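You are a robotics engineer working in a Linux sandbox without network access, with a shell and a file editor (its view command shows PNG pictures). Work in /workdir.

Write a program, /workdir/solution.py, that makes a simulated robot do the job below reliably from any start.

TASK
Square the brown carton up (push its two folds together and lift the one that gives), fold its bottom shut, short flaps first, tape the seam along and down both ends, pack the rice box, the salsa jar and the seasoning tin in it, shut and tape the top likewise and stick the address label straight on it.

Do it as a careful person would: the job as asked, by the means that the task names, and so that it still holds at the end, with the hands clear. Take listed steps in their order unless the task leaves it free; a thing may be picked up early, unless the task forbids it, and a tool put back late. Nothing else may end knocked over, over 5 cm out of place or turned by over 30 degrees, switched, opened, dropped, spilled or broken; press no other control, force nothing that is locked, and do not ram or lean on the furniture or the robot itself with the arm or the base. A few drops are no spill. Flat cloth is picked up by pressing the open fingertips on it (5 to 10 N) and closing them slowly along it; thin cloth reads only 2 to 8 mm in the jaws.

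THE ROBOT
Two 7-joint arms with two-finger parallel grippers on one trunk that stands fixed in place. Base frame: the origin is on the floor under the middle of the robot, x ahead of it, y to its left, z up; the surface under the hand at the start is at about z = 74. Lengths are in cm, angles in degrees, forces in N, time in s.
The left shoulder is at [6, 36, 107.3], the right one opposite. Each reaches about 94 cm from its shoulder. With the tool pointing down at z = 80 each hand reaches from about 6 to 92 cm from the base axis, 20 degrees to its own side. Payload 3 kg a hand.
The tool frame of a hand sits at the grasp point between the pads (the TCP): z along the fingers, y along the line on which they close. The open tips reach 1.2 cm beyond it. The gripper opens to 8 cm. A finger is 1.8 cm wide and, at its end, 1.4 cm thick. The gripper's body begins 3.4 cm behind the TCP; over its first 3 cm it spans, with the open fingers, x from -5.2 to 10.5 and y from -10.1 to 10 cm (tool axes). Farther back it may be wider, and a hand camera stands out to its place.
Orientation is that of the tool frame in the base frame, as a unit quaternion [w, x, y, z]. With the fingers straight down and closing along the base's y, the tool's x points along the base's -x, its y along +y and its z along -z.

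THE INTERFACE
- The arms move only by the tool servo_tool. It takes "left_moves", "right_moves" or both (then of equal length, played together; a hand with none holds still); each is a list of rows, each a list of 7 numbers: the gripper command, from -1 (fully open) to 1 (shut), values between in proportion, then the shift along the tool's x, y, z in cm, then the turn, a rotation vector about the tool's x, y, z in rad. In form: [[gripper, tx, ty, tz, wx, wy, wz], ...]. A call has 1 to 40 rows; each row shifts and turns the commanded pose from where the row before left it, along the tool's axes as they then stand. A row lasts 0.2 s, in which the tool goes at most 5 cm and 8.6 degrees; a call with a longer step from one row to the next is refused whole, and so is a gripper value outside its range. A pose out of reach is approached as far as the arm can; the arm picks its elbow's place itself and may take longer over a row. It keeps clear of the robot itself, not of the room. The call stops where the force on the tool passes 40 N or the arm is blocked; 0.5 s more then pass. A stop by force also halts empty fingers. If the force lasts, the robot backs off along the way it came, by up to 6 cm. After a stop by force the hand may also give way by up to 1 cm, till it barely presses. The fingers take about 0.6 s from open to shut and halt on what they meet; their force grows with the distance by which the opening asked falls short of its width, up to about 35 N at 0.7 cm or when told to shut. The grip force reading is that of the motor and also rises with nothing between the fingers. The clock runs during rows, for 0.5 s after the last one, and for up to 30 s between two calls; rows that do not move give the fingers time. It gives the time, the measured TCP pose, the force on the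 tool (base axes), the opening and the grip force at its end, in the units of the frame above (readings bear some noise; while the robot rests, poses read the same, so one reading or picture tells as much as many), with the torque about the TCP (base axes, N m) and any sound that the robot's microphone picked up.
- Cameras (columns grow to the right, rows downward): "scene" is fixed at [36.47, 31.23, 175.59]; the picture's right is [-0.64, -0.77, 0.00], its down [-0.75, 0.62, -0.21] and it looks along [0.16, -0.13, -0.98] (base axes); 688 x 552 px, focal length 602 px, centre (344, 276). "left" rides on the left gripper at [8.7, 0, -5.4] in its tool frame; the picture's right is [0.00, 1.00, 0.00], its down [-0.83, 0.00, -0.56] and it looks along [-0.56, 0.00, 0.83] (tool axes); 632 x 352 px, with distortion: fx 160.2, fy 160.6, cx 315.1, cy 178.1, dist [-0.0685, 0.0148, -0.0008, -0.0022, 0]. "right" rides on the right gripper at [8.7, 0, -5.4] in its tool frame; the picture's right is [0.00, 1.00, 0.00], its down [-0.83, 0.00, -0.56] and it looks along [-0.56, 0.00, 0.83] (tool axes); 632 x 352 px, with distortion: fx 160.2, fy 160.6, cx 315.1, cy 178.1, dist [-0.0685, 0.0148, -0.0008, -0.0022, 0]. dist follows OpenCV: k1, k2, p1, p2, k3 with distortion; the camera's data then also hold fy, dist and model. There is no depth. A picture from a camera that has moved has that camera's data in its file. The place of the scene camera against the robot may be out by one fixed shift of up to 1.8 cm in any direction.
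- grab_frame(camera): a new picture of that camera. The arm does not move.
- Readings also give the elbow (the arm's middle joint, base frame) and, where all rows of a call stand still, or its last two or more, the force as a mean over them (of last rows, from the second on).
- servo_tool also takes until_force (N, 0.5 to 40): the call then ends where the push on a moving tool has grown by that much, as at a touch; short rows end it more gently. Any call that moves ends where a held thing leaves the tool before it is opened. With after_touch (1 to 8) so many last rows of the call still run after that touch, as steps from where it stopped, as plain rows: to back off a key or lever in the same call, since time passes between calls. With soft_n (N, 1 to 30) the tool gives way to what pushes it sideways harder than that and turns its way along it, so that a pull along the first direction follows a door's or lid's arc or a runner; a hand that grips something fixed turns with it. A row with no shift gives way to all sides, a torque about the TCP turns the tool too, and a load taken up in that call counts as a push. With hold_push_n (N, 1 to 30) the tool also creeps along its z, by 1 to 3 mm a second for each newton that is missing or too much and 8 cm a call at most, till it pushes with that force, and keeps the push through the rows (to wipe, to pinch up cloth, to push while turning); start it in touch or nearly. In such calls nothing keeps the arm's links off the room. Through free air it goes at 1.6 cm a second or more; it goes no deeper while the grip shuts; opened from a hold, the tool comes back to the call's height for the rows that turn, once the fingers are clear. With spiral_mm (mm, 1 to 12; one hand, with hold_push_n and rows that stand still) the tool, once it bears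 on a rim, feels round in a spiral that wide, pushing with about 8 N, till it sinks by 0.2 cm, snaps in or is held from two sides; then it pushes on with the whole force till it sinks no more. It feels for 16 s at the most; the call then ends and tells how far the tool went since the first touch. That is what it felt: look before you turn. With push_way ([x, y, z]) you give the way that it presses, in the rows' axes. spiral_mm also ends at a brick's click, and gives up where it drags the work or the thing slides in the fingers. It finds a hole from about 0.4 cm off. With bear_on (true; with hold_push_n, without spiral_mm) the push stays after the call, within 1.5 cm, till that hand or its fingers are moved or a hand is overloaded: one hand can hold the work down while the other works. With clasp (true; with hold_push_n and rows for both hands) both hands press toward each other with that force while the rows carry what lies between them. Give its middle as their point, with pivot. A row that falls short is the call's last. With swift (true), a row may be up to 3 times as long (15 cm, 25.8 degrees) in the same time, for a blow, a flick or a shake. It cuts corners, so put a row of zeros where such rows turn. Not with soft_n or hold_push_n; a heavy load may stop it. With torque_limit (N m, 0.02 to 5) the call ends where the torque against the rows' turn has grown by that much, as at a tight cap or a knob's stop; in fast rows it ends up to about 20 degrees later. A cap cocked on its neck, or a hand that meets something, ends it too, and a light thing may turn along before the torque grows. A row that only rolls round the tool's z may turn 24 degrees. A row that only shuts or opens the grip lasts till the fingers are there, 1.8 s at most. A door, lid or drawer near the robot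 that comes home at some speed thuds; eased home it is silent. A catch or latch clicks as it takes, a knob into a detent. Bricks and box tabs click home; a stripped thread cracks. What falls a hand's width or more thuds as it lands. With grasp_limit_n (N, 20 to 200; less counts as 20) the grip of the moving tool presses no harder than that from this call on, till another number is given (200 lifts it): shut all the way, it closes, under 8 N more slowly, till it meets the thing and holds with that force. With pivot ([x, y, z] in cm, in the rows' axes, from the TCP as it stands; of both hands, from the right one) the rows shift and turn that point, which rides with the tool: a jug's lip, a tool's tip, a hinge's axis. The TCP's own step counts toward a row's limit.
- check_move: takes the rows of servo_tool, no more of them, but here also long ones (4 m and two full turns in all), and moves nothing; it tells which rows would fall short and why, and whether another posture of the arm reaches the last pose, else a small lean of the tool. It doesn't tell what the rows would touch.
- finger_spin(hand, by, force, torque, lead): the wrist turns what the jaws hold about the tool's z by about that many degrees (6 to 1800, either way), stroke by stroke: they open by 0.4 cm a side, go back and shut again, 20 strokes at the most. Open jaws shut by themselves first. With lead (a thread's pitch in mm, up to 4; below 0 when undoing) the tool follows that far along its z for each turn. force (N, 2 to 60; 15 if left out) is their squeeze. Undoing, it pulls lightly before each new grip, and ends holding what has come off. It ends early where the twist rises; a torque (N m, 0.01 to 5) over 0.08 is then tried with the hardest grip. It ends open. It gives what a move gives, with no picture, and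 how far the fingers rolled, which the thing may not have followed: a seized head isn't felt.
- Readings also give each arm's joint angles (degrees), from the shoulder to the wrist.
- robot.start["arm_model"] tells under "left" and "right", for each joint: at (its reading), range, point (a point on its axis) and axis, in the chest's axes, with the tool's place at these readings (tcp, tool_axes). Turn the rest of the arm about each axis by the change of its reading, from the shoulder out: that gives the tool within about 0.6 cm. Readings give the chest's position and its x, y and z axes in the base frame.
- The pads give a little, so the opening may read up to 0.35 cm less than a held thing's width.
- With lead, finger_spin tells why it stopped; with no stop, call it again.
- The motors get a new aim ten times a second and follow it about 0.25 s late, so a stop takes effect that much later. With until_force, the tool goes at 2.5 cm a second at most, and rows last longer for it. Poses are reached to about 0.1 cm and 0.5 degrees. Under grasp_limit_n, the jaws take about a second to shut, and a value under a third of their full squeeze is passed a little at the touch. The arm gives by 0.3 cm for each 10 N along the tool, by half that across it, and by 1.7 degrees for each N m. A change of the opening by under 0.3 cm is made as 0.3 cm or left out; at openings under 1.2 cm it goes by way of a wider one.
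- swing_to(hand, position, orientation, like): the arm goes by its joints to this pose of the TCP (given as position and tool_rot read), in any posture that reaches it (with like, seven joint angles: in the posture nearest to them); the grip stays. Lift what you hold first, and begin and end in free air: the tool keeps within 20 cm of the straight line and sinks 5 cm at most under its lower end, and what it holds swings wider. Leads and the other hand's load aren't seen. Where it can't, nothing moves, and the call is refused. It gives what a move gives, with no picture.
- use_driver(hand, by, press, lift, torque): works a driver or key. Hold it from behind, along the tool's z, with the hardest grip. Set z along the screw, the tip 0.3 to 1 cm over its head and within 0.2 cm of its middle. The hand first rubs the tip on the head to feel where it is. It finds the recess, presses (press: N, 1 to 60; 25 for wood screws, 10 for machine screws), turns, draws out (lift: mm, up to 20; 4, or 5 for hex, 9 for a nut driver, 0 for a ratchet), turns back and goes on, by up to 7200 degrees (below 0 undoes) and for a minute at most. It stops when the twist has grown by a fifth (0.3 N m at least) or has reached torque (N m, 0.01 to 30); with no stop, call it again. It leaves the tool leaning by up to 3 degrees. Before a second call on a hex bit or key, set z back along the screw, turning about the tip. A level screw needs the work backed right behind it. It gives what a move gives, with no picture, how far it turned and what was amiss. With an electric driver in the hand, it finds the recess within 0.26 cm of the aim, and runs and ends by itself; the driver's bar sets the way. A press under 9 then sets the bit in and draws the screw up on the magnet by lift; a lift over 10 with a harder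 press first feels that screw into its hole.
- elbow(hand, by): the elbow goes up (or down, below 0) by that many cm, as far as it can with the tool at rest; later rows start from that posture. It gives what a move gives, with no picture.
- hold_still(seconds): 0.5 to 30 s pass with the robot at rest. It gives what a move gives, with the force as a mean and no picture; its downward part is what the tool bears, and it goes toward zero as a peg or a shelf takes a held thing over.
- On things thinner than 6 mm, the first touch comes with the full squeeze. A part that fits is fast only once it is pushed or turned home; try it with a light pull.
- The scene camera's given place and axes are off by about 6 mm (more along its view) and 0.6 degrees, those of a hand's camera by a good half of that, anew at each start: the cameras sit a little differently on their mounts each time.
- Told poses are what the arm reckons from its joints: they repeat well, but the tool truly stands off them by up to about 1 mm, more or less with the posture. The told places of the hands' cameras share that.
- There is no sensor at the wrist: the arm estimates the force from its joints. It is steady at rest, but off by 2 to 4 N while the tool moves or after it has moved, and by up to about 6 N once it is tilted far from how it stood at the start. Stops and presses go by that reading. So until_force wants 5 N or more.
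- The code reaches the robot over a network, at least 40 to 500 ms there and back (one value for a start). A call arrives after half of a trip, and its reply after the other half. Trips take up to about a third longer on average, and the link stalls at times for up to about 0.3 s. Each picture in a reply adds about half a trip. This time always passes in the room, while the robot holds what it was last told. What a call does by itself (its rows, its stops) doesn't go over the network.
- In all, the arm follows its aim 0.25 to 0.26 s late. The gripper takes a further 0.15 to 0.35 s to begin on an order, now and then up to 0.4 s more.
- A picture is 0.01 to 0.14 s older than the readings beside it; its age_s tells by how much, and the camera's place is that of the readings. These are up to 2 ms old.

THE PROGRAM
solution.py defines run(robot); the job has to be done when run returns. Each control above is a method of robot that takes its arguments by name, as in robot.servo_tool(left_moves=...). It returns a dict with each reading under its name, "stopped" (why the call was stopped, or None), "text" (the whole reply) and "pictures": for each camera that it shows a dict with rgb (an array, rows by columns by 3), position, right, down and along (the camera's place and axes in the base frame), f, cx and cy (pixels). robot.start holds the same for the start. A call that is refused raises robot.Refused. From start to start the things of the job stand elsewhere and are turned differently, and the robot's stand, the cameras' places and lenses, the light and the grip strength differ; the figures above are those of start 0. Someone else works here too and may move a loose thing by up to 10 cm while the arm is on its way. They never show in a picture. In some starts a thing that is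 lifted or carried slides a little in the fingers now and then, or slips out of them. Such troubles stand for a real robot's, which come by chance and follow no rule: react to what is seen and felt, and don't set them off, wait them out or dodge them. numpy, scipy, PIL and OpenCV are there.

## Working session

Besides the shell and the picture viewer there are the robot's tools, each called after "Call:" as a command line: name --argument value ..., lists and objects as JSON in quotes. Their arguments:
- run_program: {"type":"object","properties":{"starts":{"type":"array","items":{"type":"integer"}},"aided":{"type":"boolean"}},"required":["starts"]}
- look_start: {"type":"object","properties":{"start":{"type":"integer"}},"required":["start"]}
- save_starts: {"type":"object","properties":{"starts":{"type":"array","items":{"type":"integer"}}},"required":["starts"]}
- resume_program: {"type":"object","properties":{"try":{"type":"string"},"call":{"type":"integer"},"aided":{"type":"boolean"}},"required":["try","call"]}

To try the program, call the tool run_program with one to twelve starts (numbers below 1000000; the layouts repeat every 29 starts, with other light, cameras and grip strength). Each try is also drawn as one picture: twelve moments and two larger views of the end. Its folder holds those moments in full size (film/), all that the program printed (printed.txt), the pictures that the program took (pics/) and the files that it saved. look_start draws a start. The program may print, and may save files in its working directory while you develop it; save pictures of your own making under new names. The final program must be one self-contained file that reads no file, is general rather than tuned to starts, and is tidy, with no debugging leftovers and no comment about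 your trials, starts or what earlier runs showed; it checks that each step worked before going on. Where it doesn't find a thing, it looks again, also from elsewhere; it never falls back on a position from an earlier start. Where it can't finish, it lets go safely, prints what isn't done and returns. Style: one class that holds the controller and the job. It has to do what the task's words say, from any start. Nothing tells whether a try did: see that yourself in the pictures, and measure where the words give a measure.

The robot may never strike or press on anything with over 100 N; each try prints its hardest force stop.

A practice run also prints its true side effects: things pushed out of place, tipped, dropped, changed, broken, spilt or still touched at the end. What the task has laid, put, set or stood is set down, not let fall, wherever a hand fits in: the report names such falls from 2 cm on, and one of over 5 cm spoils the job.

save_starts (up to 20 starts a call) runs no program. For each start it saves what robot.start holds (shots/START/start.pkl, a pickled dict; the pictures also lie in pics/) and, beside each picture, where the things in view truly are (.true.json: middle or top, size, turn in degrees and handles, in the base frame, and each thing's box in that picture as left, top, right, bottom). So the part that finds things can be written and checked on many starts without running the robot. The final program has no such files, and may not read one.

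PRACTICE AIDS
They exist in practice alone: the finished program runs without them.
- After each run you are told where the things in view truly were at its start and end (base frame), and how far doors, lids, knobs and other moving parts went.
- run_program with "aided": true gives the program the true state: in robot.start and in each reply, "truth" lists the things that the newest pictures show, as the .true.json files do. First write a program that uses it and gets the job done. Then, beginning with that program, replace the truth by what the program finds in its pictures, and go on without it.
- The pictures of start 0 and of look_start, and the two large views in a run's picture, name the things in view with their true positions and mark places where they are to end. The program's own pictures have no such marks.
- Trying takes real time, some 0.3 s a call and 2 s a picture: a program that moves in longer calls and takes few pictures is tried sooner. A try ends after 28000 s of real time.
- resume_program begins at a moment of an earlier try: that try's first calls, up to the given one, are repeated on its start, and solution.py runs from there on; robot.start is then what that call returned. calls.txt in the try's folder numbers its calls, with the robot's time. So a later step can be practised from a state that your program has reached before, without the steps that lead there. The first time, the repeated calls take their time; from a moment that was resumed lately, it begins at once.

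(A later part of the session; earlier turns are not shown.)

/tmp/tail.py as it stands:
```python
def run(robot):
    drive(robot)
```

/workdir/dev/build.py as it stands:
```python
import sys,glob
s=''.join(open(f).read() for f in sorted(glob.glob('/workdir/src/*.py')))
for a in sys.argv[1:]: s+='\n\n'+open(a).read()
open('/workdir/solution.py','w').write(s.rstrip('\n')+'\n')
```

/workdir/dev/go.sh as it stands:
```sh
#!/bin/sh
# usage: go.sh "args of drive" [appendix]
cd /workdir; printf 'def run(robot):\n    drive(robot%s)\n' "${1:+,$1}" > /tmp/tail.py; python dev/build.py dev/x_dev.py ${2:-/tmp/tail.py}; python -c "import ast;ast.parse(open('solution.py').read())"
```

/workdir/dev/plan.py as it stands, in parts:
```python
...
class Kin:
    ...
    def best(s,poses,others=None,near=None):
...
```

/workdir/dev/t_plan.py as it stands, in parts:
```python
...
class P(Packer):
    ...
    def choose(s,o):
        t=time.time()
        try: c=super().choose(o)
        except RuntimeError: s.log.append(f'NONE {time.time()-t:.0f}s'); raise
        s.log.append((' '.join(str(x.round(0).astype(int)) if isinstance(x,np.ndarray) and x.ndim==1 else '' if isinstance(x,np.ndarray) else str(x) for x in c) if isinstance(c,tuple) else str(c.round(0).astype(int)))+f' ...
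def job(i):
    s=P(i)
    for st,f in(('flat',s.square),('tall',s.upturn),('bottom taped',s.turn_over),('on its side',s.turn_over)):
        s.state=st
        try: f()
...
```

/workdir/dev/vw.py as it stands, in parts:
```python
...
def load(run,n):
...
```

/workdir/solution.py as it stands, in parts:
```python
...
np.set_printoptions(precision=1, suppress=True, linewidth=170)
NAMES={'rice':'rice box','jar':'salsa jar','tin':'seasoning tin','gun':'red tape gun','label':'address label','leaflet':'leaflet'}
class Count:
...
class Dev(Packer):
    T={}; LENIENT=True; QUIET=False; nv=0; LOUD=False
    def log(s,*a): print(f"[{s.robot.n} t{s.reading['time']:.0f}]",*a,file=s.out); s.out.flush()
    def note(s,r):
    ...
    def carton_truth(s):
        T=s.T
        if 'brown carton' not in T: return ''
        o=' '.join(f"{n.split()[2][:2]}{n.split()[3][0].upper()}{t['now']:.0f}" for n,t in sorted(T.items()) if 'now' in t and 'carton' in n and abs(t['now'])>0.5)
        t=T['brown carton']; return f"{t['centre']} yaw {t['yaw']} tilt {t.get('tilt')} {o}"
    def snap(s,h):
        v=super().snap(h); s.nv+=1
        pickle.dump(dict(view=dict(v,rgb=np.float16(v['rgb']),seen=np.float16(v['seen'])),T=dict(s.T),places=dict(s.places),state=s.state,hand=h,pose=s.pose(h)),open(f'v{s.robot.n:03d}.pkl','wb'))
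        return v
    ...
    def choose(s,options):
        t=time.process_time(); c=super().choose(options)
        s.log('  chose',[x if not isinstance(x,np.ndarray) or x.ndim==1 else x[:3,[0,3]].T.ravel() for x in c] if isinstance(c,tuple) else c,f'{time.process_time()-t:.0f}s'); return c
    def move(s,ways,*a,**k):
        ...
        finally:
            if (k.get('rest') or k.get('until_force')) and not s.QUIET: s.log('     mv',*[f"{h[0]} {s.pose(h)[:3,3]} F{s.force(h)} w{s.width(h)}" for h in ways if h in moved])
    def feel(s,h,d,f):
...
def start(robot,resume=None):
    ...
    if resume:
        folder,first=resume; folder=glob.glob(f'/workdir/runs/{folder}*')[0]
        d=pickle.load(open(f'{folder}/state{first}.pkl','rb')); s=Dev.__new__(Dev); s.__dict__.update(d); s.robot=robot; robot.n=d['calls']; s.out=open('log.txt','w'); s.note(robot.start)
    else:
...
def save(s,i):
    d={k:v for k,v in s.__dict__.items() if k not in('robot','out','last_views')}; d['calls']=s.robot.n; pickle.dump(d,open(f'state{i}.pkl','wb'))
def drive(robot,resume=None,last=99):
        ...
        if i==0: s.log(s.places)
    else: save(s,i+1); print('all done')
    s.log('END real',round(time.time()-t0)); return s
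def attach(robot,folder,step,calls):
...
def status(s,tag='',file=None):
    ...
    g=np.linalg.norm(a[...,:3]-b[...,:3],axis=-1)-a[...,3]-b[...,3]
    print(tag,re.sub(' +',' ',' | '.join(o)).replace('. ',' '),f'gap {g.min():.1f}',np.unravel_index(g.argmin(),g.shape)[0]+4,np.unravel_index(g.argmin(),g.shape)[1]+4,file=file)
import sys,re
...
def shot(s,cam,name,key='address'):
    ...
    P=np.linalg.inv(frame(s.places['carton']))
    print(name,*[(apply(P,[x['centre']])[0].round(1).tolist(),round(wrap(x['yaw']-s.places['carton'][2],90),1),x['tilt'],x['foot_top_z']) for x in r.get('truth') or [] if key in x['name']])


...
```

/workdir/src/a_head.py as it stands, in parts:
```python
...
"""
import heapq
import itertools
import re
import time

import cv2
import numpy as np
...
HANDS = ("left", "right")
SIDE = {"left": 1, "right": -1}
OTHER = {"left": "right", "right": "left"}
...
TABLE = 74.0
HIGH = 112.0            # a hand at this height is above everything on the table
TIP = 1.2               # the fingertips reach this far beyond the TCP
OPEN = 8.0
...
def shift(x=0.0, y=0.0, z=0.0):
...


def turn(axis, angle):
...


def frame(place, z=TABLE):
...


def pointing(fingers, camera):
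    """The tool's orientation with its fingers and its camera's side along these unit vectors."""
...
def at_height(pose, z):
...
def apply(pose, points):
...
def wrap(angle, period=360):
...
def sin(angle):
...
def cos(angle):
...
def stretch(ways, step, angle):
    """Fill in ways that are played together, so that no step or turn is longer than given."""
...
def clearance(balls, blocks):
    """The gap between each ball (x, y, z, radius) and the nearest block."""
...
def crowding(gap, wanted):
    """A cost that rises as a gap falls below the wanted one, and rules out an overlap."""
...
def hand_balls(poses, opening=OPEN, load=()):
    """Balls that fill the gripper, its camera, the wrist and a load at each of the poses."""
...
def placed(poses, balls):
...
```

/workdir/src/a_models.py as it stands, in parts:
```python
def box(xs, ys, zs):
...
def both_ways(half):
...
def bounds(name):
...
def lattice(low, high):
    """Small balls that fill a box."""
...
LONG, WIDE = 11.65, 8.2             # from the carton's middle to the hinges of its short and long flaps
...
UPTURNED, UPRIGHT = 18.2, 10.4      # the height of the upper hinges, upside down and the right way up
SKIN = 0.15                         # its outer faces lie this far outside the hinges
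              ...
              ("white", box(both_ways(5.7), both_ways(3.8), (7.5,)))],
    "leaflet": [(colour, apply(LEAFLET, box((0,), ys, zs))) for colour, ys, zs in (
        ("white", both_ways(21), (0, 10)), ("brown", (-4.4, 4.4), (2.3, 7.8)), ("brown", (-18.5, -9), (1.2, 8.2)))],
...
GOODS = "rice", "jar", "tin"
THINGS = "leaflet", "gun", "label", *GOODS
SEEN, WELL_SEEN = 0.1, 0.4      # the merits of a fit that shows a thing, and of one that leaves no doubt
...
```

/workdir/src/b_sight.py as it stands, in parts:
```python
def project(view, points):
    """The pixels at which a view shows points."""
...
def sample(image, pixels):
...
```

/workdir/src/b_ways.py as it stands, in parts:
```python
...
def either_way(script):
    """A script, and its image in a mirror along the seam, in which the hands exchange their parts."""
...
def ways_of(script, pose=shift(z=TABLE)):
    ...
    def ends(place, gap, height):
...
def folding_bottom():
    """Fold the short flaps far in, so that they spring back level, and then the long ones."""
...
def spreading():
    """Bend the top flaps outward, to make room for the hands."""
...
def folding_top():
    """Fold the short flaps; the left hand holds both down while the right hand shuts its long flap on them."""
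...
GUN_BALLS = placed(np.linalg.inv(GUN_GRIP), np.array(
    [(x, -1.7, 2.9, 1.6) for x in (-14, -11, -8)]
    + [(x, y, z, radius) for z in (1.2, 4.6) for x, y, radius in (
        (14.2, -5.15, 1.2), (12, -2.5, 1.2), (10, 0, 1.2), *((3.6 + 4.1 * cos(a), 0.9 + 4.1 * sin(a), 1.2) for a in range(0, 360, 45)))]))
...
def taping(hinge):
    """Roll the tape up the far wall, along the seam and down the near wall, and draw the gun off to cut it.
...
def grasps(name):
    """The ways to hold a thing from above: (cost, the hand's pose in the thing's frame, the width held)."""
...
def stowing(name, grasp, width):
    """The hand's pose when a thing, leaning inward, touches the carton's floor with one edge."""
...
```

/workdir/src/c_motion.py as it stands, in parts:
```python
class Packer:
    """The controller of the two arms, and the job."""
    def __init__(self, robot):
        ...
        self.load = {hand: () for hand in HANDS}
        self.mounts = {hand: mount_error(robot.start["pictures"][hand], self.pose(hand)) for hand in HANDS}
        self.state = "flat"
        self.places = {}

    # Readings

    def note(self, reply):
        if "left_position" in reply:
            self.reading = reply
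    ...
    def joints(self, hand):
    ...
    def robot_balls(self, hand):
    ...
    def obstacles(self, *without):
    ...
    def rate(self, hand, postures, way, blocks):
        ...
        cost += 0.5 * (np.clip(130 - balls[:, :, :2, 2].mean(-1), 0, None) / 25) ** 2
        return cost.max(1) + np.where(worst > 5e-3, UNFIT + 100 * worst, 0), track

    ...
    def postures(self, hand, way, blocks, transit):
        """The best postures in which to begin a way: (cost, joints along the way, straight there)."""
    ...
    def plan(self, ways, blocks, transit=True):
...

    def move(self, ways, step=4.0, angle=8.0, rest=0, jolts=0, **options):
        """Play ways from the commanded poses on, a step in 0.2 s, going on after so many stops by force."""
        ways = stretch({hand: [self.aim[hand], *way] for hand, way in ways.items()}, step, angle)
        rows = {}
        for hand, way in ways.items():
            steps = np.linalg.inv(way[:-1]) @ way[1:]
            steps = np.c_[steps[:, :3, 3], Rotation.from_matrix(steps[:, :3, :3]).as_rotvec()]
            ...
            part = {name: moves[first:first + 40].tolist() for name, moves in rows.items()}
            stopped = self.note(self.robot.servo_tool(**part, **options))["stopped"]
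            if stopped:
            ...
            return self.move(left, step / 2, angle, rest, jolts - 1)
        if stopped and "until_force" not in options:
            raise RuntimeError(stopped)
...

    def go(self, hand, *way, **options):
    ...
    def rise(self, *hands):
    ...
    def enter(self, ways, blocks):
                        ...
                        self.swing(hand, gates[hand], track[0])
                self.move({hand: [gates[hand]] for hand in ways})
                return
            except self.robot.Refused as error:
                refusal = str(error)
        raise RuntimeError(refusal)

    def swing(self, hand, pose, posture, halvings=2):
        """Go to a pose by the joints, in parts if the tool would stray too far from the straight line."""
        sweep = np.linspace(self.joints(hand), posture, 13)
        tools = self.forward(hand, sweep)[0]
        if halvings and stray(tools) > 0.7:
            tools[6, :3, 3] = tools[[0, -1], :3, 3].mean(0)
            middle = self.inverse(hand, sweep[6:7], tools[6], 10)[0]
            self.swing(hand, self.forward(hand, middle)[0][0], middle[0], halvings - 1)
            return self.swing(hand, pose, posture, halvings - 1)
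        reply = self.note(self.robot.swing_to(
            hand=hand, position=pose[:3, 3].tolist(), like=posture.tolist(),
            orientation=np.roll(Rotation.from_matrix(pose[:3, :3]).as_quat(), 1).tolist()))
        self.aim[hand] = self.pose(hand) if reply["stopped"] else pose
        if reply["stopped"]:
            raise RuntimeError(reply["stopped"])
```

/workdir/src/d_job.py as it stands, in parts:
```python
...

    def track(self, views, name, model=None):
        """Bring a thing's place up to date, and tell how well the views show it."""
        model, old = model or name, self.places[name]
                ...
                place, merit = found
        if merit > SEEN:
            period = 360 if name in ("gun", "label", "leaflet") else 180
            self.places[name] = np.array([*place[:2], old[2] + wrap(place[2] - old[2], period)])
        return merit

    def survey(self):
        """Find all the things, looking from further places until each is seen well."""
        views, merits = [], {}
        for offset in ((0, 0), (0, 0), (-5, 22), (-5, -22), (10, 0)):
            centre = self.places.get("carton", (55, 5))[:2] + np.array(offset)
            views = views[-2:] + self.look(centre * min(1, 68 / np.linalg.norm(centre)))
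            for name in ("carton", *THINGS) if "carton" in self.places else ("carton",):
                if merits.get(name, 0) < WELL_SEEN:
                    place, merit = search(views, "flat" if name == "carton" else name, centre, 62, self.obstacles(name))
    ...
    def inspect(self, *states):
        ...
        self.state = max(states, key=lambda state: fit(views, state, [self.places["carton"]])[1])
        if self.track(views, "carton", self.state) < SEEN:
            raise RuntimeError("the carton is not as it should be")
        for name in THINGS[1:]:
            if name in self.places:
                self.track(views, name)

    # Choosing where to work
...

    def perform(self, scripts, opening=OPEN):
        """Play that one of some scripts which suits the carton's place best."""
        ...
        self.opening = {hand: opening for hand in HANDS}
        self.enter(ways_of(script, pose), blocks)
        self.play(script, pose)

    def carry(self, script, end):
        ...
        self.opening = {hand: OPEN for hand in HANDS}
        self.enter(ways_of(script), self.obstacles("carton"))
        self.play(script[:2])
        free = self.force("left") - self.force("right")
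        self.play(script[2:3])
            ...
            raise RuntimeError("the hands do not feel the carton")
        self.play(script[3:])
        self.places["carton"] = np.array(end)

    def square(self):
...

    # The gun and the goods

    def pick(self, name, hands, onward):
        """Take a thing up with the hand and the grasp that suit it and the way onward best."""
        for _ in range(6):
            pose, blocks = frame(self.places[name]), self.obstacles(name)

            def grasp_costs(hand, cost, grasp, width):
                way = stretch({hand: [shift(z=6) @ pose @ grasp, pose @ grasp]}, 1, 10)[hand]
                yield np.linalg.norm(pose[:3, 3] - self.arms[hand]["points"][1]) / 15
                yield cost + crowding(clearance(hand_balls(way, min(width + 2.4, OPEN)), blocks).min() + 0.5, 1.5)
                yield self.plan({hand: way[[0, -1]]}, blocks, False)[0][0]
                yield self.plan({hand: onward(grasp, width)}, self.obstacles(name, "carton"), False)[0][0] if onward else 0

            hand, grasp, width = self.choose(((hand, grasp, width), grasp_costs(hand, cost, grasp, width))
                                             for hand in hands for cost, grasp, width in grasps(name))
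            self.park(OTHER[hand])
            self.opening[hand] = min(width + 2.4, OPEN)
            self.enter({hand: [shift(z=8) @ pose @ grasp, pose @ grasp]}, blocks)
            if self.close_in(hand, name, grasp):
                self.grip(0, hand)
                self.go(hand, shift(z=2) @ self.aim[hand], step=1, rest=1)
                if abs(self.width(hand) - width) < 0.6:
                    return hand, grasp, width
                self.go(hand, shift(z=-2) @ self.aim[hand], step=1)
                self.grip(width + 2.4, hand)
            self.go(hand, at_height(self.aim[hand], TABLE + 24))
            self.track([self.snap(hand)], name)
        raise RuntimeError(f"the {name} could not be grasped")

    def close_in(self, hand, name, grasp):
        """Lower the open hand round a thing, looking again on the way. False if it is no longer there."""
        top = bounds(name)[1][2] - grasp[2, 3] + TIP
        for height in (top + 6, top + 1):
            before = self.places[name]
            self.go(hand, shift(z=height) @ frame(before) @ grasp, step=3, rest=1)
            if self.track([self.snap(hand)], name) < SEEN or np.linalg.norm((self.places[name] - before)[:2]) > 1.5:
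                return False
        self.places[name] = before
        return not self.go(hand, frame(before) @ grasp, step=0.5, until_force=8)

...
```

```bash
cd /workdir; cp -r src /tmp/src_old; python - <<'E'
f='src/a_models.py'; s=open(f).read()
s=s.replace('''    "leaflet": [(colour''','''    "stuck label": [("white", box(both_ways(5.7), both_ways(3.8), (UPRIGHT + SKIN,)))],
    "leaflet": [(colour''')
open(f,'w').write(s)

f='src/b_sight.py'; s=open(f).read()
s+='''

def shows_tape(views, pose, line):
    """Whether each point (x, z) of a line in the carton's frame is more orange than the card on both sides."""
    points = np.array([apply(pose, [(x, y, z) for y in (-1.2, -0.6, 0.6, 1.2, -5.5, -4.5, 4.5, 5.5)]) for x, z in line])
    found = np.zeros(len(line), bool)
    for view in views:
        rgb = sample(view["rgb"], project(view, points)) + 0.02
        tint = np.log(rgb[..., 0] / rgb[..., 2])
        found |= np.median(tint[:, :4], 1) - np.median(tint[:, 4:], 1) > 0.22
    return found.all()
'''
open(f,'w').write(s)

f='src/b_ways.py'; s=open(f).read()
s+='''

def peeling(tilt, side):
    """The hand's way in the label's frame: up to its overhang, round that, and away with it."""
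    pinch = shift(-3.42, 0, 7.5) @ turn(Y, tilt) @ shift(-1.9) @ pointing(X, side * Y)
    return [pinch @ shift(z=-5), pinch,
            *(shift(x, 0, z) @ pinch for x, z in ((0.3, 2), (1.5, 4.3), (3, 6.6), (5, 9.5), (5, 14)))]


LABEL_PLACE = shift(0, 4.0, UPRIGHT + SKIN)     # the middle of the left top flap


def laying(side):
    """The hand's way that sets the label's far end down, lowers the rest, and draws the finger out."""
    points = [(5.7 - chord * cos(angle), chord * sin(angle))
              for angle, chord in ((53, 10.8), (52, 10.7), (40, 10.7), (25, 10.6), (14.5, 10.5))]
    points = [np.add(points[0], (0, 3)), *points, *np.add(points[-1], ((0, 0.4), (-3, 0.6), (-4, 5)))]
    return [LABEL_PLACE @ shift(x, 0, z) @ turn(Y, 45) @ pointing(X, side * Y) for x, z in points]
'''
open(f,'w').write(s)

f='src/c_motion.py'; s=open(f).read()
s=s.replace('''        self.state = "flat"
        self.places = {}
''','''        self.state = "flat"
        self.places = {}
        self.table = None
        self.held = None
        self.shunned = {hand: [] for hand in HANDS}
        self.troubles = RuntimeError, robot.Refused
''')
s=s.replace('''        return cost.max(1) + np.where''','''        for posture in self.shunned[hand]:
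            cost += 3 * np.exp(-(np.abs(track - posture).max(-1) / 20) ** 2)
        return cost.max(1) + np.where''')
s=s.replace('''            except self.robot.Refused as error:
                refusal = str(error)
        raise RuntimeError(refusal)
''','''            except self.robot.Refused as error:
                refusal = str(error)
        raise RuntimeError(refusal)

    def park(self, hand):
        self.enter({hand: [shift(36, 42 * SIDE[hand], HIGH + 3) @ pointing(-Z, -X)]}, self.obstacles())

    def enter_alone(self, hand, way, opening, blocks):
        self.park(OTHER[hand])
        self.opening[hand] = min(opening, OPEN)
        self.enter({hand: way}, blocks)

    def enter_best(self, ways, opening):
        """Bring either hand to the beginning of that one of some ways near the carton which suits it best."""
        blocks = self.obstacles("carton")
        hand, way = min(itertools.product(HANDS, ways), key=lambda pair: self.plan(dict([pair]), blocks, False)[0][0])
        self.enter_alone(hand, way, opening, blocks)
        self.go(hand, way[0], rest=1)
        return hand, way
''')
open(f,'w').write(s)

f='src/d_job.py'; s=open(f).read()
s=s.replace('''    def track(self, views, name, model=None):
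        """Bring a thing's place up to date, and tell how well the views show it."""''','''    def track(self, views, name, model=None, least=SEEN):
        """Bring a thing's place up to date if the views show it well enough, and tell whether they do."""''')
s=s.replace('''        if merit > SEEN:
            period''','''        if merit > least:
            period''')
s=s.replace('''wrap(place[2] - old[2], period)])
        return merit
''','''wrap(place[2] - old[2], period)])
        return merit > least

    def still_there(self, hands, name, model=None):
        """Look at a thing from where the hands are, and tell whether it is where it was."""
        before = self.places[name]
        seen = self.track([self.snap(hand) for hand in hands], name, model)
        if seen and np.linalg.norm((self.places[name] - before) * (1, 1, 0.1 * (name != "jar"))) < 1.5:
            self.places[name] = before
        return seen and self.places[name] is before
''')
s=s.replace('''        if self.track(views, "carton", self.state) < SEEN:
            raise RuntimeError("the carton is not as it should be")
        for name in THINGS[1:]:
            if name in self.places:
                self.track(views, name)
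''','''        if not self.track(views, "carton", self.state):
            raise RuntimeError("the carton is not as it should be")
        for name in THINGS[1:]:
            if name in self.places:
                self.track(views, name, least=WELL_SEEN)
        return views
''')
s=s.replace('''        self.enter(ways_of(script, pose), blocks)
        self.play(script, pose)
''','''        self.approach(script, pose)
        self.play(script[1:], pose)
''').replace('''    def perform(self''','''    def approach(self, script, pose=shift(z=TABLE)):
        """Play the first move of a script, which brings the hands near the carton."""
        self.enter(ways_of(script, pose), self.obstacles("carton"))
        self.play(script[:1], pose)
        if self.state == "flat" and not self.still_there(HANDS, "carton", "flat"):
            raise RuntimeError("the carton has been moved")

    def perform(self''')
s=s.replace('''        self.enter(ways_of(script), self.obstacles("carton"))
        self.play(script[:2])
''','''        self.approach(script)
        self.play(script[1:2])
''')
s=s.replace('''        self.play(script[3:])
        self.places["carton"] = np.array(end)
''','''        try:
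            self.play(script[3:-2])
        except RuntimeError:
            ways = ways_of(script[:-2])
            done = np.argmin([np.linalg.norm(pose - self.aim["left"]) for pose in ways["left"]])
            self.move({hand: way[done::-1] for hand, way in ways.items()}, 1, 5, jolts=2)
            raise
        self.places["carton"] = np.array(end)
        self.play(script[-2:])
''')
i=s.index('    # The gun and the goods')
s=s[:i]+'''    # The gun and the goods

    def pick(self, name, hands, onward):
        """Take a thing up with the hand and the grasp that suit it and the way onward best."""
        for _ in range(6):
            pose, blocks = frame(self.places[name]), self.obstacles(name)

            def grasp_costs(hand, cost, grasp, width):
                way = stretch({hand: [shift(z=6) @ pose @ grasp, pose @ grasp]}, 1, 10)[hand]
                yield np.linalg.norm(pose[:3, 3] - self.arms[hand]["points"][1]) / 15
                yield cost + crowding(clearance(hand_balls(way, min(width + 2.4, OPEN)), blocks).min() + 0.5, 1.5)
                yield self.plan({hand: way[[0, -1]]}, blocks, False)[0][0]
                yield self.plan({hand: onward(grasp, width)}, self.obstacles(name, "carton"), False)[0][0] if onward else 0

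            hand, grasp, width = self.choose(((hand, grasp, width), grasp_costs(hand, cost, grasp, width))
                                             for hand in hands for cost, grasp, width in grasps(name))
            self.enter_alone(hand, [shift(z=8) @ pose @ grasp, pose @ grasp], width + 2.4, blocks)
            if self.close_in(hand, name, grasp):
                self.grip(0, hand)
                if abs(self.width(hand) - width) < 0.6:
                    self.held = hand, name, self.places.pop(name), self.aim[hand], width
                    self.load[hand] = GUN_BALLS if name == "gun" else placed(np.linalg.inv(grasp), lattice(*bounds(name)))
                    self.go(hand, shift(z=2) @ self.aim[hand], step=1, rest=1)
                    self.go(hand, shift(z=9) @ self.aim[hand])
                    return hand, grasp, width
                self.grip(width + 2.4, hand)
            self.go(hand, at_height(self.aim[hand], TABLE + 24))
            self.track([self.snap(hand)], name)
        raise RuntimeError(f"the {name} could not be grasped")

    def close_in(self, hand, name, grasp):
        """Lower the open hand round a thing, looking again on the way. False if it is no longer there."""
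        pose = frame(self.places[name]) @ grasp
        for height in (6, 1):
            self.go(hand, at_height(pose, TABLE + bounds(name)[1][2] + TIP + height), step=3, rest=1)
            if not self.still_there([hand], name):
                return False
        return not self.go(hand, pose, step=0.5, until_force=8)

    def holding(self):
        return self.held is not None and self.width(self.held[0]) > self.held[4] - 0.6

    def set_down(self, pose, room):
        """Bring the held thing above a pose of the hand, lower it until it stands, and let go."""
        hand, name, _, _, width = self.held
        above = shift(z=12 if name == "gun" else 20) @ pose
        self.enter({hand: [above, pose]}, self.obstacles("carton"))
        self.go(hand, above)
        if not self.holding():
            raise RuntimeError(f"the {name} has slipped out")
        self.go(hand, shift(z=2.5) @ pose, step=2.5, rest=2)
        if self.go(hand, shift(z=-0.4) @ pose, step=0.3, until_force=7):
            self.go(hand, shift(z=0.15) @ self.aim[hand])
        self.grip(width + room, hand)
        self.held, self.load[hand] = None, ()
        self.go(hand, self.aim[hand] @ shift(z=-3), step=1)
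        self.go(hand, shift(z=12) @ self.aim[hand])

    def put_back(self):
        _, name, place, pose, _ = self.held
        self.set_down(pose, 2.4)
        self.places[name] = place

    def tape(self, hinge):
        parts, pose = taping(hinge), frame(self.places["carton"])
        self.pick("gun", ["right"], None)
        self.opening["left"] = OPEN
        self.enter(ways_of(sum(parts, []), pose), self.obstacles("carton"))
        self.play(parts[0], pose)
        for part, direction, force in zip(parts[1:], (-X, -Z, X), (3.5, 6, 4.5)):
            self.feel("right", pose[:3, :3] @ direction, force)
            pose = shift(*(self.aim["right"] - pose @ part[0][1][0][1])[:3, 3]) @ pose
            self.play(part, pose)
        self.put_back()

    def taped(self, state):
        """Tell by sight whether tape runs along the seam and down both ends."""
        views, pose, top = self.inspect(state), frame(self.places["carton"]), bounds(state)[1][2]
        if not shows_tape(views, pose, [(x, top) for x in np.linspace(-10, 10, 8)]):
            return False
        for end in (-1, 1):
            hand, _ = self.enter_best([[pose @ shift(end * LONG, 0, top + 9) @ turn(Z, yaw) @ shift(4 * end) @ pointing(-Z, end * X)]
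                                       for yaw in (0, -45, 45)], OPEN)
            if not shows_tape([self.snap(hand)], pose, [(end * (LONG + SKIN), top - down) for down in (2, 3.5)]):
                return False
        return True

    def pack(self, name):
        def onward(grasp, width):
            end = frame(self.places["carton"]) @ stowing(name, grasp, width)
            return [shift(z=20) @ end, end]

        _, grasp, width = self.pick(name, HANDS, onward)
        self.set_down(onward(grasp, width)[1], 1.2)

    def packed(self, name):
        self.inspect("spread")
        return name not in self.places

    # The label

    def stick_label(self):
        """Peel the label off its feeder by the overhang, and lay it on the carton from its far end on."""
        feeder, carton = frame(self.places["label"]), frame(self.places["carton"])

        def label_costs(hand, tilt, side):
            way, blocks = feeder @ peeling(tilt, side), self.obstacles("label")
            yield abs(tilt - 45) / 10 + crowding(clearance(hand_balls(way), blocks).min(), 1.5)
            yield self.plan({hand: way}, blocks, False)[0][0]
            yield self.plan({hand: carton @ laying(side)}, self.obstacles("carton"), False)[0][0]

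        hand, tilt, side = self.choose((option, label_costs(*option))
                                       for option in itertools.product(HANDS, (37, 45, 53), (1, -1)))
        way = feeder @ peeling(tilt, side)
        self.enter_alone(hand, way, 4.6, self.obstacles("label"))
        self.go(hand, way[0], rest=1)
        if not self.still_there([hand], "label"):
            raise RuntimeError("the label is not where it was")
        self.go(hand, way[1], step=1, rest=1)
        self.grip(0, hand)
        self.go(hand, *way[2:], step=0.7)
        self.load[hand] = [(0, 0, z, 3) for z in (4, 8)]
        way = carton @ laying(side)
        self.enter({hand: way}, self.obstacles("carton"))
        self.go(hand, way[0], rest=3)
        self.go(hand, *way[1:-3], step=0.5, rest=2)
        self.opening[hand], self.load[hand] = 1.4, ()
        self.go(hand, way[-3], rest=4)
        self.go(hand, *way[-2:], step=0.4)

    def label_place(self):
        """The label's place, if it is seen lying straight on the carton."""
        views, pose = self.inspect("top taped"), frame(self.places["carton"]) @ LABEL_PLACE
        place, merit = fit(views, "stuck label", [(*pose[:2, 3], self.places["carton"][2])])
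        return place if merit > SEEN and abs(wrap(place[2] - self.places["carton"][2], 180)) < 10 else None

    def press_label(self):
        """Dab the label down all over; wiping would drag the carton along."""
        pose = frame(self.label_place(), TABLE + UPRIGHT + SKIN + TIP)
        hand, way = self.enter_best([[pose @ shift(x, 0, 1) @ pointing(-Z, side * X) for x in np.linspace(4.6, -4.6, 5)]
                                     for side in (1, -1)], 0)
        for opening, spots in ((0, way), (4, way[::-1])):
            self.grip(opening, hand)
            for spot in spots:
                self.go(hand, spot, shift(z=-0.6) @ spot, step=1, rest=1)
                self.feel(hand, -Z, 7)
                self.go(hand, spot, step=1)

    # The job

    def let_go(self):
        """After a mishap, get both hands clear and put back what they hold."""
        for hand in HANDS:
            self.aim[hand] = self.pose(hand)
            self.shunned[hand].append(self.joints(hand))
        if self.held and not self.holding():
            hand, name, place, _, _ = self.held
            self.places[name] = np.array([*self.aim[hand][:2, 3], place[2]])
            self.held, self.load[hand] = None, ()
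        for hand in HANDS:
            with contextlib.suppress(*self.troubles):
                self.go(hand, self.aim[hand] @ shift(z=-2), step=1, jolts=2)
                self.rise(hand)
        if self.held:
            with contextlib.suppress(*self.troubles):
                self.put_back()

    def attempt(self, step, worked):
        """Do a step until it is seen to have worked; give the last trouble if it never does."""
        self.shunned = {hand: [] for hand in HANDS}
        for _ in range(4):
            trouble = "it does not look done"
            try:
                step()
            except self.troubles as error:
                trouble = str(error)
                self.let_go()
            with contextlib.suppress(*self.troubles):
                if worked():
                    return None
        return trouble

    def became(self, before, after):
        self.inspect(after, before)
        return self.state == after

    def steps(self):
        """The steps of the job: what each is, how it is done, and how it is checked."""
        def perform(script):
            return partial(self.perform, either_way(script))

        def became(*states):
            return partial(self.became, *states)

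        return [("find the things", self.survey, lambda: self.table is not None),
                ("square the carton up", self.square, became("flat", "tall")),
                ("stand it on its top", self.upturn, became("tall", "tube")),
                ("fold its bottom", perform(folding_bottom()), became("tube", "bottom folded")),
                ("tape its bottom", partial(self.tape, UPTURNED), partial(self.taped, "bottom taped")),
                ("turn it on its side", self.turn_over, became("bottom taped", "on its side")),
                ("turn it upright", self.turn_over, became("on its side", "open")),
                ("spread its top flaps", perform(spreading()), became("open", "spread")),
                *((f"pack the {name}", partial(self.pack, name), partial(self.packed, name)) for name in GOODS),
                ("fold its top", perform(folding_top()), became("spread", "top folded")),
                ("tape its top", partial(self.tape, UPRIGHT), partial(self.taped, "top taped")),
                ("lay the label on it", self.stick_label, lambda: self.label_place() is not None),
                ("press the label down", self.press_label, lambda: self.label_place() is not None)]

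    def work(self):
        steps = self.steps()
        for index, (_, step, worked) in enumerate(steps):
            trouble = self.attempt(step, worked)
            if trouble:
                print(f"Not done ({trouble}):", "; ".join(what for what, _, _ in steps[index:]))
                return


def run(robot):
    Packer(robot).work()
'''
open(f,'w').write(s)
f='src/a_head.py'; s=open(f).read()
s=s.replace("import heapq","import contextlib\nimport heapq").replace("import time\n","import time\nfrom functools import partial\n")
open(f,'w').write(s)
E
cat > dev/x_dev.py <<'E'
import pickle,time,os,glob,traceback,sys,re
np.set_printoptions(precision=1, suppress=True, linewidth=170)
NAMES={'rice':'rice box','jar':'salsa jar','tin':'seasoning tin','gun':'red tape gun','label':'address label','leaflet':'leaflet'}
class Count:
    def __init__(s,r): s.r=r; s.n=0; s.start=r.start; s.Refused=r.Refused
    def __getattr__(s,k):
        f=getattr(s.r,k)
        def g(**kw):
            r=f(**kw); s.n+=1; return r
        return g
_fit,_shows=fit,shows_tape
def shows_tape(views,pose,line):
    r=_shows(views,pose,line); Dev.me.log('  tape?',np.array(line[0]),r); return r
def fit(views,name,*a):
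    r=_fit(views,name,*a)
    if name=='stuck label':
        s=Dev.me; t=s.T.get('address label'); s.log('  stuck label',r[0],f'{r[1]:.2f}',t and (t['centre'],t['yaw'],t['tilt'],t['foot_top_z']),s.T.get('brown carton front top flap',{}).get('centre'))
    return r
class Dev(Packer):
    T={}; QUIET=False; nv=0; issues=[]; STRICT=False
    def log(s,*a): print(f"[{s.robot.n} t{s.reading['time']:.0f}]",*a,file=s.out); s.out.flush()
    def note(s,r):
        for t in r.get('truth') or []: s.T[t['name']]=t
        n=len(s.sounds); r=super().note(r); st=r.get('stopped') or ''
        if s.sounds[n:] or st and 'as much as' not in st: s.log('   >>',*s.sounds[n:],st[:110])
        return r
    def carton_truth(s):
        T=s.T
        if 'brown carton' not in T: return ''
        o=' '.join(f"{n.split()[2][:2]}{n.split()[3][0].upper()}{t['now']:.0f}" for n,t in sorted(T.items()) if 'now' in t and 'carton' in n and abs(t['now'])>0.5)
        t=T['brown carton']; return f"{t['centre']} yaw {t['yaw']} tilt {t.get('tilt')} {o}"
    def snap(s,h):
        v=super().snap(h); s.nv+=1
        pickle.dump(dict(view=dict(v,rgb=np.float16(v['rgb']),seen=np.float16(v['seen'])),T=dict(s.T),places=dict(s.places),state=s.state,hand=h,pose=s.pose(h)),open(f'v{s.robot.n:03d}.pkl','wb'))
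        return v
    def track(s,views,name,model=None,**k):
        old=s.places[name].copy(); r=super().track(views,name,model,**k); p=s.places[name]; t=s.T.get(NAMES.get(name))
        show=name=='carton' or len(views)==1 or np.linalg.norm((p-old)[:2])>0.8
        m=show and _fit(views,model or name,[p])[1]
        if name=='carton': s.log('  see',model,p,f'{m:.2f}','moved',p-old,s.carton_truth())
        elif show: s.log('  see',name,p,f'{m:.2f}','moved',p-old,'err',t and (p[:2]-t['centre'][:2]).round(2).tolist(),t and round(wrap(p[2]-t['yaw'],90),1))
        return r
    def inspect(s,*states):
        v=super().inspect(*states)
        if len(states)>1: s.log('  merits',*[f"{m}={_fit(v,m,[s.places['carton']])[1]:.2f}" for m in states])
        return v
    def choose(s,options):
        t=time.process_time(); c=super().choose(options)
        s.log('  chose',[x if not isinstance(x,np.ndarray) or x.ndim==1 else x[:3,[0,3]].T.ravel() for x in c] if isinstance(c,tuple) else c,f'{time.process_time()-t:.0f}s'); return c
    def move(s,ways,*a,**k):
        moved=[h for h in ways if len(ways)==1 or not np.allclose(ways[h][-1],s.aim[h],atol=.01)]
        try: return super().move(ways,*a,**k)
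        finally:
            if (k.get('rest') or k.get('until_force')) and not s.QUIET: s.log('     mv',*[f"{h[0]} {s.pose(h)[:3,3]} F{s.force(h)} w{s.width(h)}" for h in ways if h in moved])
    def feel(s,h,d,f):
        a=s.aim[h]; s.QUIET=True; f0=s.force(h)
        try: super().feel(h,d,f)
        finally: s.QUIET=False; s.log('     felt',(s.aim[h]-a)[:3,3],s.force(h)-f0)
    def swing(s,h,*a):
        try: super().swing(h,*a)
        except s.robot.Refused as e: s.log('     refused',h,s.joints(h).round(0),a[1].round(0),len(a),str(e)[:140]); raise
        len(a)==2 and s.log('     swing',h,s.joints(h).round(0),'off',np.abs(s.joints(h)-a[1]).max().round(0))
    def let_go(s):
        e=sys.exc_info()[1]; where=[f.name for f in traceback.extract_tb(e.__traceback__)][1:]
        s.log('TROUBLE',repr(e)[:150],where); status(s,'',s.out); s.issues.append(f'{s.step}@{s.robot.n}:{str(e)[:60]}'); super().let_go()
def start(robot,resume=None):
    robot=Count(robot); first=0
    s=Dev(robot) if not resume else Dev.__new__(Dev)
    if resume:
        folder,first=resume; folder=glob.glob(f'/workdir/runs/{folder}*')[0]
        d=pickle.load(open(f'{folder}/state{first}.pkl','rb')); s.__dict__.update(dict(held=None,shunned={h:[] for h in HANDS}),**d); s.robot=robot; robot.n=d['calls']; s.troubles=RuntimeError,robot.Refused
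    s.out=open('log.txt','w'); s.note(robot.start); Dev.me=s
    return s,first
def save(s,i):
    d={k:v for k,v in s.__dict__.items() if k not in('robot','out','troubles')}; d['calls']=s.robot.n; pickle.dump(d,open(f'state{i}.pkl','wb'))
def drive(robot,resume=None,last=99):
    s,first=start(robot,resume); t0=time.time()
    for i,(name,step,worked) in enumerate(s.steps()):
        if i<first: continue
        save(s,i); s.step=i
        if i>last: break
        s.log('STEP',i,name)
        def check():
            try: r=worked()
            except s.troubles as e: s.log('CHECK ERROR',repr(e)[:150]); s.issues.append(f'{i}@{s.robot.n}:check {str(e)[:50]}'); raise
            if not r: s.log('NOT DONE'); s.issues.append(f'{i}@{s.robot.n}:notdone')
            return r
        try: trouble=s.attempt(step,check)
        except Exception as e: s.log(traceback.format_exc()[-900:]); trouble=repr(e)
        if trouble: save(s,99); print('FAILED',i,name,trouble[:150]); break
        if i==0: s.log(s.places)
    else: save(s,i+1); print('all done')
    if s.issues: print(*s.issues[:8],sep=' | ')
    s.log('END real',round(time.time()-t0)); return s
def attach(robot,folder,step,calls):
    s,_=start(robot,(folder,step)); s.robot.n=calls; s.out=sys.stdout
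    s.aim={h:s.pose(h) for h in HANDS}; s.opening={h:round(s.width(h)*2)/2 for h in HANDS}; return s
def status(s,tag='',file=None):
    o=[]
    for h in HANDS:
        o.append(f"{h[0]} {s.pose(h)[:3,3]} F{s.force(h)} q{s.joints(h).round(0)}")
    a,b=s.robot_balls('left')[4:,None],s.robot_balls('right')[None,4:]
    g=np.linalg.norm(a[...,:3]-b[...,:3],axis=-1)-a[...,3]-b[...,3]
    print(tag,re.sub(' +',' ',' | '.join(o)).replace('. ',' '),f'gap {g.min():.1f}',np.unravel_index(g.argmin(),g.shape)[0]+4,np.unravel_index(g.argmin(),g.shape)[1]+4,file=file)
def shot(s,cam,name,key='address'):
    from PIL import Image
    r=s.note(s.robot.grab_frame(camera=cam)); Image.fromarray(r['pictures'][cam]['rgb']).save(name+'.png')
    P=np.linalg.inv(frame(s.places['carton']))
    print(name,*[(apply(P,[x['centre']])[0].round(1).tolist(),round(wrap(x.get('yaw',0)-s.places['carton'][2],90),1),x.get('tilt'),x.get('foot_top_z')) for x in r.get('truth') or [] if key in x['name']])
E
sed -i "s/\^ l d/^ l /" dev/lg
cat > /tmp/e1.py <<'E'
def run(robot):
    s=attach(robot,'053_start0',11,236)
    pose=frame(s.places['carton'])
    for script in either_way(folding_top()): print('plan',[round(c,1) for c,_ in s.plan(ways_of(script,pose),s.obstacles('carton'))[:3]])
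    r=robot.check_move(left_moves=[[-1,0,0,-3,0,0,0],[-1,0,-10,0,0,0,0]],right_moves=[[-1,0,0,0,0,0,0],[-1,0,0,0,0,0,0]]); print({k:v for k,v in r.items() if k!='pictures'})
    r=robot.check_move(left_moves=[[-1,0,0,-3,0,0,0],[-1,0,-20,0,0,0,0],[-1,0,0,0,0,0,0],[-1,-90,0,0,0,0,0]],right_moves=[[-1,0,0,0,0,0,0],[-1,0,15,0,0,0,0],[-1,0,5,0,0,0,0],[-1,0,-25,0,0,0,0]]); print({k:v for k,v in r.items() if k!='pictures'})
E
dev/go.sh "" /tmp/e1.py; python - <<'E'
s=open('/workdir/solution.py').read()
s=s.replace("s=attach(robot,'053_start0',11,236)","s=Dev(Count(robot))").replace("    pose=frame(s.places['carton'])\n    for script in either_way(folding_top()): print('plan',[round(c,1) for c,_ in s.plan(ways_of(script,pose),s.obstacles('carton'))[:3]])\n","")
open('/workdir/solution.py','w').write(s)
E
```

```text
(no output)
```

Call:
run_program --starts '[0]' --aided true

```text
start 0: the program ran to its end; ended at 0 s after 2 calls; force stops 0; side effects: none; picture: runs/057_start0/film.png
truly, at the start (base frame, cm): rice box middle [39.5, 56.7, 77.6], turned 18.0 degrees; brown carton inside top [42.0, 24.0, 82.3], turned -90.0 degrees; salsa jar middle [36.0, -9.8, 77.5], turned -90.0 degrees; seasoning tin middle [43.1, 47.5, 77.7], turned 86.0 degrees; address label middle [57.0, 53.0, 81.5], turned -90.0 degrees; brown carton back top flap middle [55.6, 8.0, 75.1], turned to 0.0 degrees (shut 90.0, open 0.0); brown carton back wall middle [46.5, 8.0, 75.1], turned to 178.0 degrees (shut 90.0, open 0.0); brown carton back bottom flap middle [37.4, 8.0, 75.1], turned to 0.0 degrees (shut 90.0, open 0.0); red tape gun middle [50.4, -18.1, 76.9], turned 10.0 degrees; label feeder middle [59.6, 53.0, 77.7], turned -90.0 degrees; brown carton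 front top flap middle [55.6, 24.0, 74.2], turned to 0.0 degrees (shut 90.0, open 0.0); brown carton left top flap middle [55.2, 27.5, 74.8], turned to 0.0 degrees (shut 90.0, open 0.0); brown carton left bottom flap middle [37.7, 27.5, 74.8], turned to 0.0 degrees (shut 90.0, open 0.0); brown carton left wall middle [46.5, 27.5, 74.8], turned to 2.0 degrees (shut 90.0, open 0.0); brown carton front bottom flap middle [37.4, 24.0, 74.2], turned to 0.0 degrees (shut 90.0, open 0.0); leaflet middle [87.9, 16.0, 87.3], turned -90.0 degrees
truly, at the end (base frame, cm): rice box middle [39.5, 56.7, 77.6], turned 18.0 degrees; brown carton inside top [42.0, 24.0, 82.3], turned -90.0 degrees; salsa jar middle [36.0, -9.8, 77.5], turned -90.0 degrees; seasoning tin middle [43.1, 47.5, 77.7], turned 86.0 degrees; address label middle [57.0, 53.0, 81.5], turned -90.0 degrees; brown carton back top flap middle [55.6, 8.0, 75.1], turned to 0.0 degrees (shut 90.0, open 0.0); brown carton back wall middle [46.5, 8.0, 75.1], turned to 178.0 degrees (shut 90.0, open 0.0); brown carton back bottom flap middle [37.4, 8.0, 75.1], turned to 0.0 degrees (shut 90.0, open 0.0); red tape gun middle [50.4, -18.1, 76.9], turned 10.0 degrees; label feeder middle [59.6, 53.0, 77.7], turned -90.0 degrees; brown carton front top flap middle [55.6, 24.0, 74.2], turned to 0.0 degrees (shut 90.0, open 0.0); brown carton left top flap middle [55.2, 27.5, 74.8], turned to 0.0 degrees (shut 90.0, open 0.0); brown carton left bottom flap middle [37.7, 27.5, 74.8], turned to 0.0 degrees (shut 90.0, open 0.0); brown carton left wall middle [46.5, 27.5, 74.8], turned to 2.0 degrees (shut 90.0, open 0.0); brown carton front bottom flap middle [37.4, 24.0, 74.2], turned to 0.0 degrees (shut 90.0, open 0.0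); leaflet middle [87.9, 16.0, 87.3], turned -90.0 degrees
truly, parts that move: brown carton back top flap turns from 90 (shut) to 0 (open) degrees: 0 at the start, 0 to 0 on the way, 0 at the end; brown carton back wall turns from 90 (shut) to 0 (open) degrees: 178 at the start, 178 to 178 on the way, 178 at the end; brown carton back bottom flap turns from 90 (shut) to 0 (open) degrees: 0 at the start, 0 to 0 on the way, 0 at the end; brown carton front top flap turns from 90 (shut) to 0 (open) degrees: 0 at the start, 0 to 0 on the way, 0 at the end; brown carton left top flap turns from 90 (shut) to 0 (open) degrees: 0 at the start, 0 to 0 on the way, 0 at the end; brown carton left bottom flap turns from 90 (shut) to 0 (open) degrees: 0 at the start, 0 to 0 on the way, 0 at the end; brown carton left wall turns from 90 (shut) to 0 (open) degrees: 2 at the start, 2 to 2 on the way, 2 at the end; brown carton front bottom flap turns from 90 (shut) to 0 (open) degrees: 0 at the start, 0 to 0 on the way, 0 at the end
'yaw': -90.0}, {'name': 'salsa jar', 'centre': [36.0, -9.8, 77.5], 'size': [5.4, 5.4, 7.0], 'yaw': -90.0, 'tilt': 0, 'foot_top_z': [74.0, 81.0]}, {'name': 'seasoning tin', 'centre': [43.1, 47.5, 77.7], 'size': [5.6, 3.4, 7.4], 'yaw': 86.0, 'tilt': 0, 'foot_top_z': [74.0, 81.4]}, {'name': 'address label', 'centre': [57.0, 53.0, 81.5], 'size': [7.6, 11.4, 0.0], 'yaw': -90.0, 'tilt': 0, 'foot_top_z': [81.4, 81.6]}, {'name': 'brown carton back top flap', 'centre': [55.6, 8.0, 75.1], 'handles': [[58.9, 8.0, 75.1]], 'moves': 'turns', 'axis': [0.0, 1.0, 0.0], 'pivot': [51.6, 8.0, 75.1], 'now': 0.0, 'shut_open': [90.0, 0.0]}, {'name': 'brown carton back wall', 'centre': [46.5, 8.0, 75.1], 'moves': 'turns', 'axis': [-1.0, 0.0, 0.0], 'pivot': [46.5, -3.5, 74.9], 'now':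 178.0, 'shut_open': [90.0, 0.0]}, {'name': 'brown carton back bottom flap', 'centre': [37.4, 8.0, 75.1], 'handles': [[34.1, 4.3, 75.1]], 'moves': 'turns', 'axis': [0.0, -1.0, 0.0], 'pivot': [41.4, 8.0, 75.1], 'now': 0.0, 'shut_open': [90.0, 0.0]}, {'name': 'red tape gun', 'centre': [50.4, -18.1, 76.9], 'size': [30.7, 12.5, 5.8], 'yaw': 10.0, 'tilt': 0, 'foot_top_z': [74.0, 79.8], 'handles': [[41.5, -21.4, 76.9]]}, {'name': 'label feeder', 'centre': [59.6, 53.0, 77.7], 'size': [12.0, 11.8, 7.5], 'yaw': -90.0, 'tilt': 0, 'foot_top_z': [74.0, 81.5]}, {'name': 'brown carton front top flap', 'centre': [55.6, 24.0, 74.2], 'handles': [[58.9, 24.0, 74.2]], 'moves': 'turns', 'axis': [0.0, -1.0, 0.0], 'pivot': [51.6, 24.0, 74.2], 'now': 0.0, 'shut_open': [90.0, 0.0]}, {'name': 'brown carton left top flap', 'centre': [55.2, 27.5, 74.8], 'handles': [[58.5, 27.5, 74.8]], 'moves': 'turns', 'axis': [0.0, 1.0, -0.03], 'pivot': [51.2, 27.5, 74.8], 'now': 0.0, 'shut_open': [90.0, 0.0]}, {'name': 'brown carton left bottom flap', 'centre': [37.7, 27.5, 74.8], 'handles': [[34.5, 25.0, 74.9]], 'moves': 'turns', 'axis': [0.0, -1.0, 0.03], 'pivot': [41.8, 27.5, 74.8], 'now': 0.0, 'shut_open': [90.0, 0.0]}, {'name': 'brown carton left wall', 'centre': [46.5, 27.5, 74.8], 'moves': 'turns', 'axis': [-1.0, 0.0, 0.0], 'pivot': [46.5, 19.5, 74.9], 'now': 2.0, 'shut_open': [90.0, 0.0]}, {'name': 'brown carton front bottom flap', 'centre': [37.4, 24.0, 74.2], 'handles': [[34.1, 27.7, 74.2]], 'moves': 'turns', 'axis': [0.0, 1.0, 0.0], 'pivot': [41.4, 24.0, 74.2], 'now': 0.0, 'shut_open': [90.0, 0.0]}, {'name': 'leaflet', 'centre': [87.9, 16.0, 87.3], 'size': [42.0, 19.3, 26.5], 'yaw': -90.0, 'tilt': 0, 'foot_top_z': [74.0, 100.5]}]}
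```

```bash
cd /workdir; grep -o "^{.\{0,900\}" runs/057_start0/printed.txt | sed "s/'truth'.*//" ; grep -o "'text': .\{0,700\}" runs/057_start0/printed.txt | sed "s/'truth'.*//"
```

```text
{'stopped': None, 'text': 'every row is in reach', 'every row is in reach': '', 
{'stopped': None, 'text': 'left hand would fall short: row 4 (row 4: the arm would meet the other arm; short by 77.6 cm and 0.0 degrees; no clear posture reaches the last pose from here)', 'left hand would fall short': 'row 4 (row 4: the arm would meet the other arm; short by 77.6 cm and 0.0 degrees; no clear posture reaches the last pose from here)', 
'text': 'every row is in reach', 'every row is in reach': '', 
'text': 'left hand would fall short: row 4 (row 4: the arm would meet the other arm; short by 77.6 cm and 0.0 degrees; no clear posture reaches the last pose from here)', 'left hand would fall short': 'row 4 (row 4: the arm would meet the other arm; short by 77.6 cm and 0.0 degrees; no clear posture reaches the last pose from here)', 
```

```bash
cd /workdir; python - <<'E'
f='src/c_motion.py'; s=open(f).read()
old=s[s.index("        rows = {}\n        for hand, way in ways.items():\n            steps"):s.index("            stopped = self.note(self.robot.servo_tool")]
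s=s.replace(old,'''        rows = self.rows(ways, rest)
        for first in range(0, len(next(iter(rows.values()))), 40):
            part = {name: moves[first:first + 40] for name, moves in rows.items()}
''')
s=s.replace('''    def move(self, ways''','''    def rows(self, ways, rest=0):
        rows = {}
        for hand, way in ways.items():
            steps = np.linalg.inv(way[:-1]) @ way[1:]
            steps = np.c_[steps[:, :3, 3], Rotation.from_matrix(steps[:, :3, :3]).as_rotvec()]
            steps = np.r_[steps, np.zeros((rest, 6))]
            rows[hand + "_moves"] = np.c_[np.full(len(steps), 1 - 2 * self.opening[hand] / OPEN), steps].tolist()
        return rows

    def in_reach(self, ways):
        """Ask the robot whether it can follow the ways from its present postures."""
        count = len(next(iter(ways.values())))
        kept = np.unique(np.linspace(0, count - 1, 40).round().astype(int))
        rows = self.rows({hand: np.array([self.aim[hand], *np.array(way)[kept]]) for hand, way in ways.items()})
        misses = re.findall(r"short by ([\\d.]+) cm and ([\\d.]+) deg", self.robot.check_move(**rows)["text"])
        return all(float(length) < 0.5 and float(angle) < 3 for length, angle in misses)

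    def move(self, ways''')
s=s.replace('''                self.move({hand: [gates[hand]] for hand in ways})
                return
            except self.robot.Refused as error:
                refusal = str(error)
''','''                self.move({hand: [gates[hand]] for hand in ways})
                if self.in_reach(ways):
                    return
            except self.troubles as error:
                refusal = str(error)
                if "force" in refusal:
                    break
''')
open(f,'w').write(s)
f='dev/x_dev.py'; s=open(f).read()
s=s.replace('''            r=f(**kw); s.n+=1; return r''','''            t=time.time()
            try: r=f(**kw)
            except s.Refused as e:
                if k!='swing_to': Dev.me.log('     REFUSED',k,str(e)[:200])
                raise
            s.n+=1
            if k=='check_move' and 'every row' not in r['text']: Dev.me.log('     check',f'{time.time()-t:.1f}s',r['text'][:230])
            return r''')
open(f,'w').write(s)
E
cat runs/057_start0/calls.txt; dev/go.sh ""
```

```text
1 0.3 s check_move
2 0.4 s check_move
```

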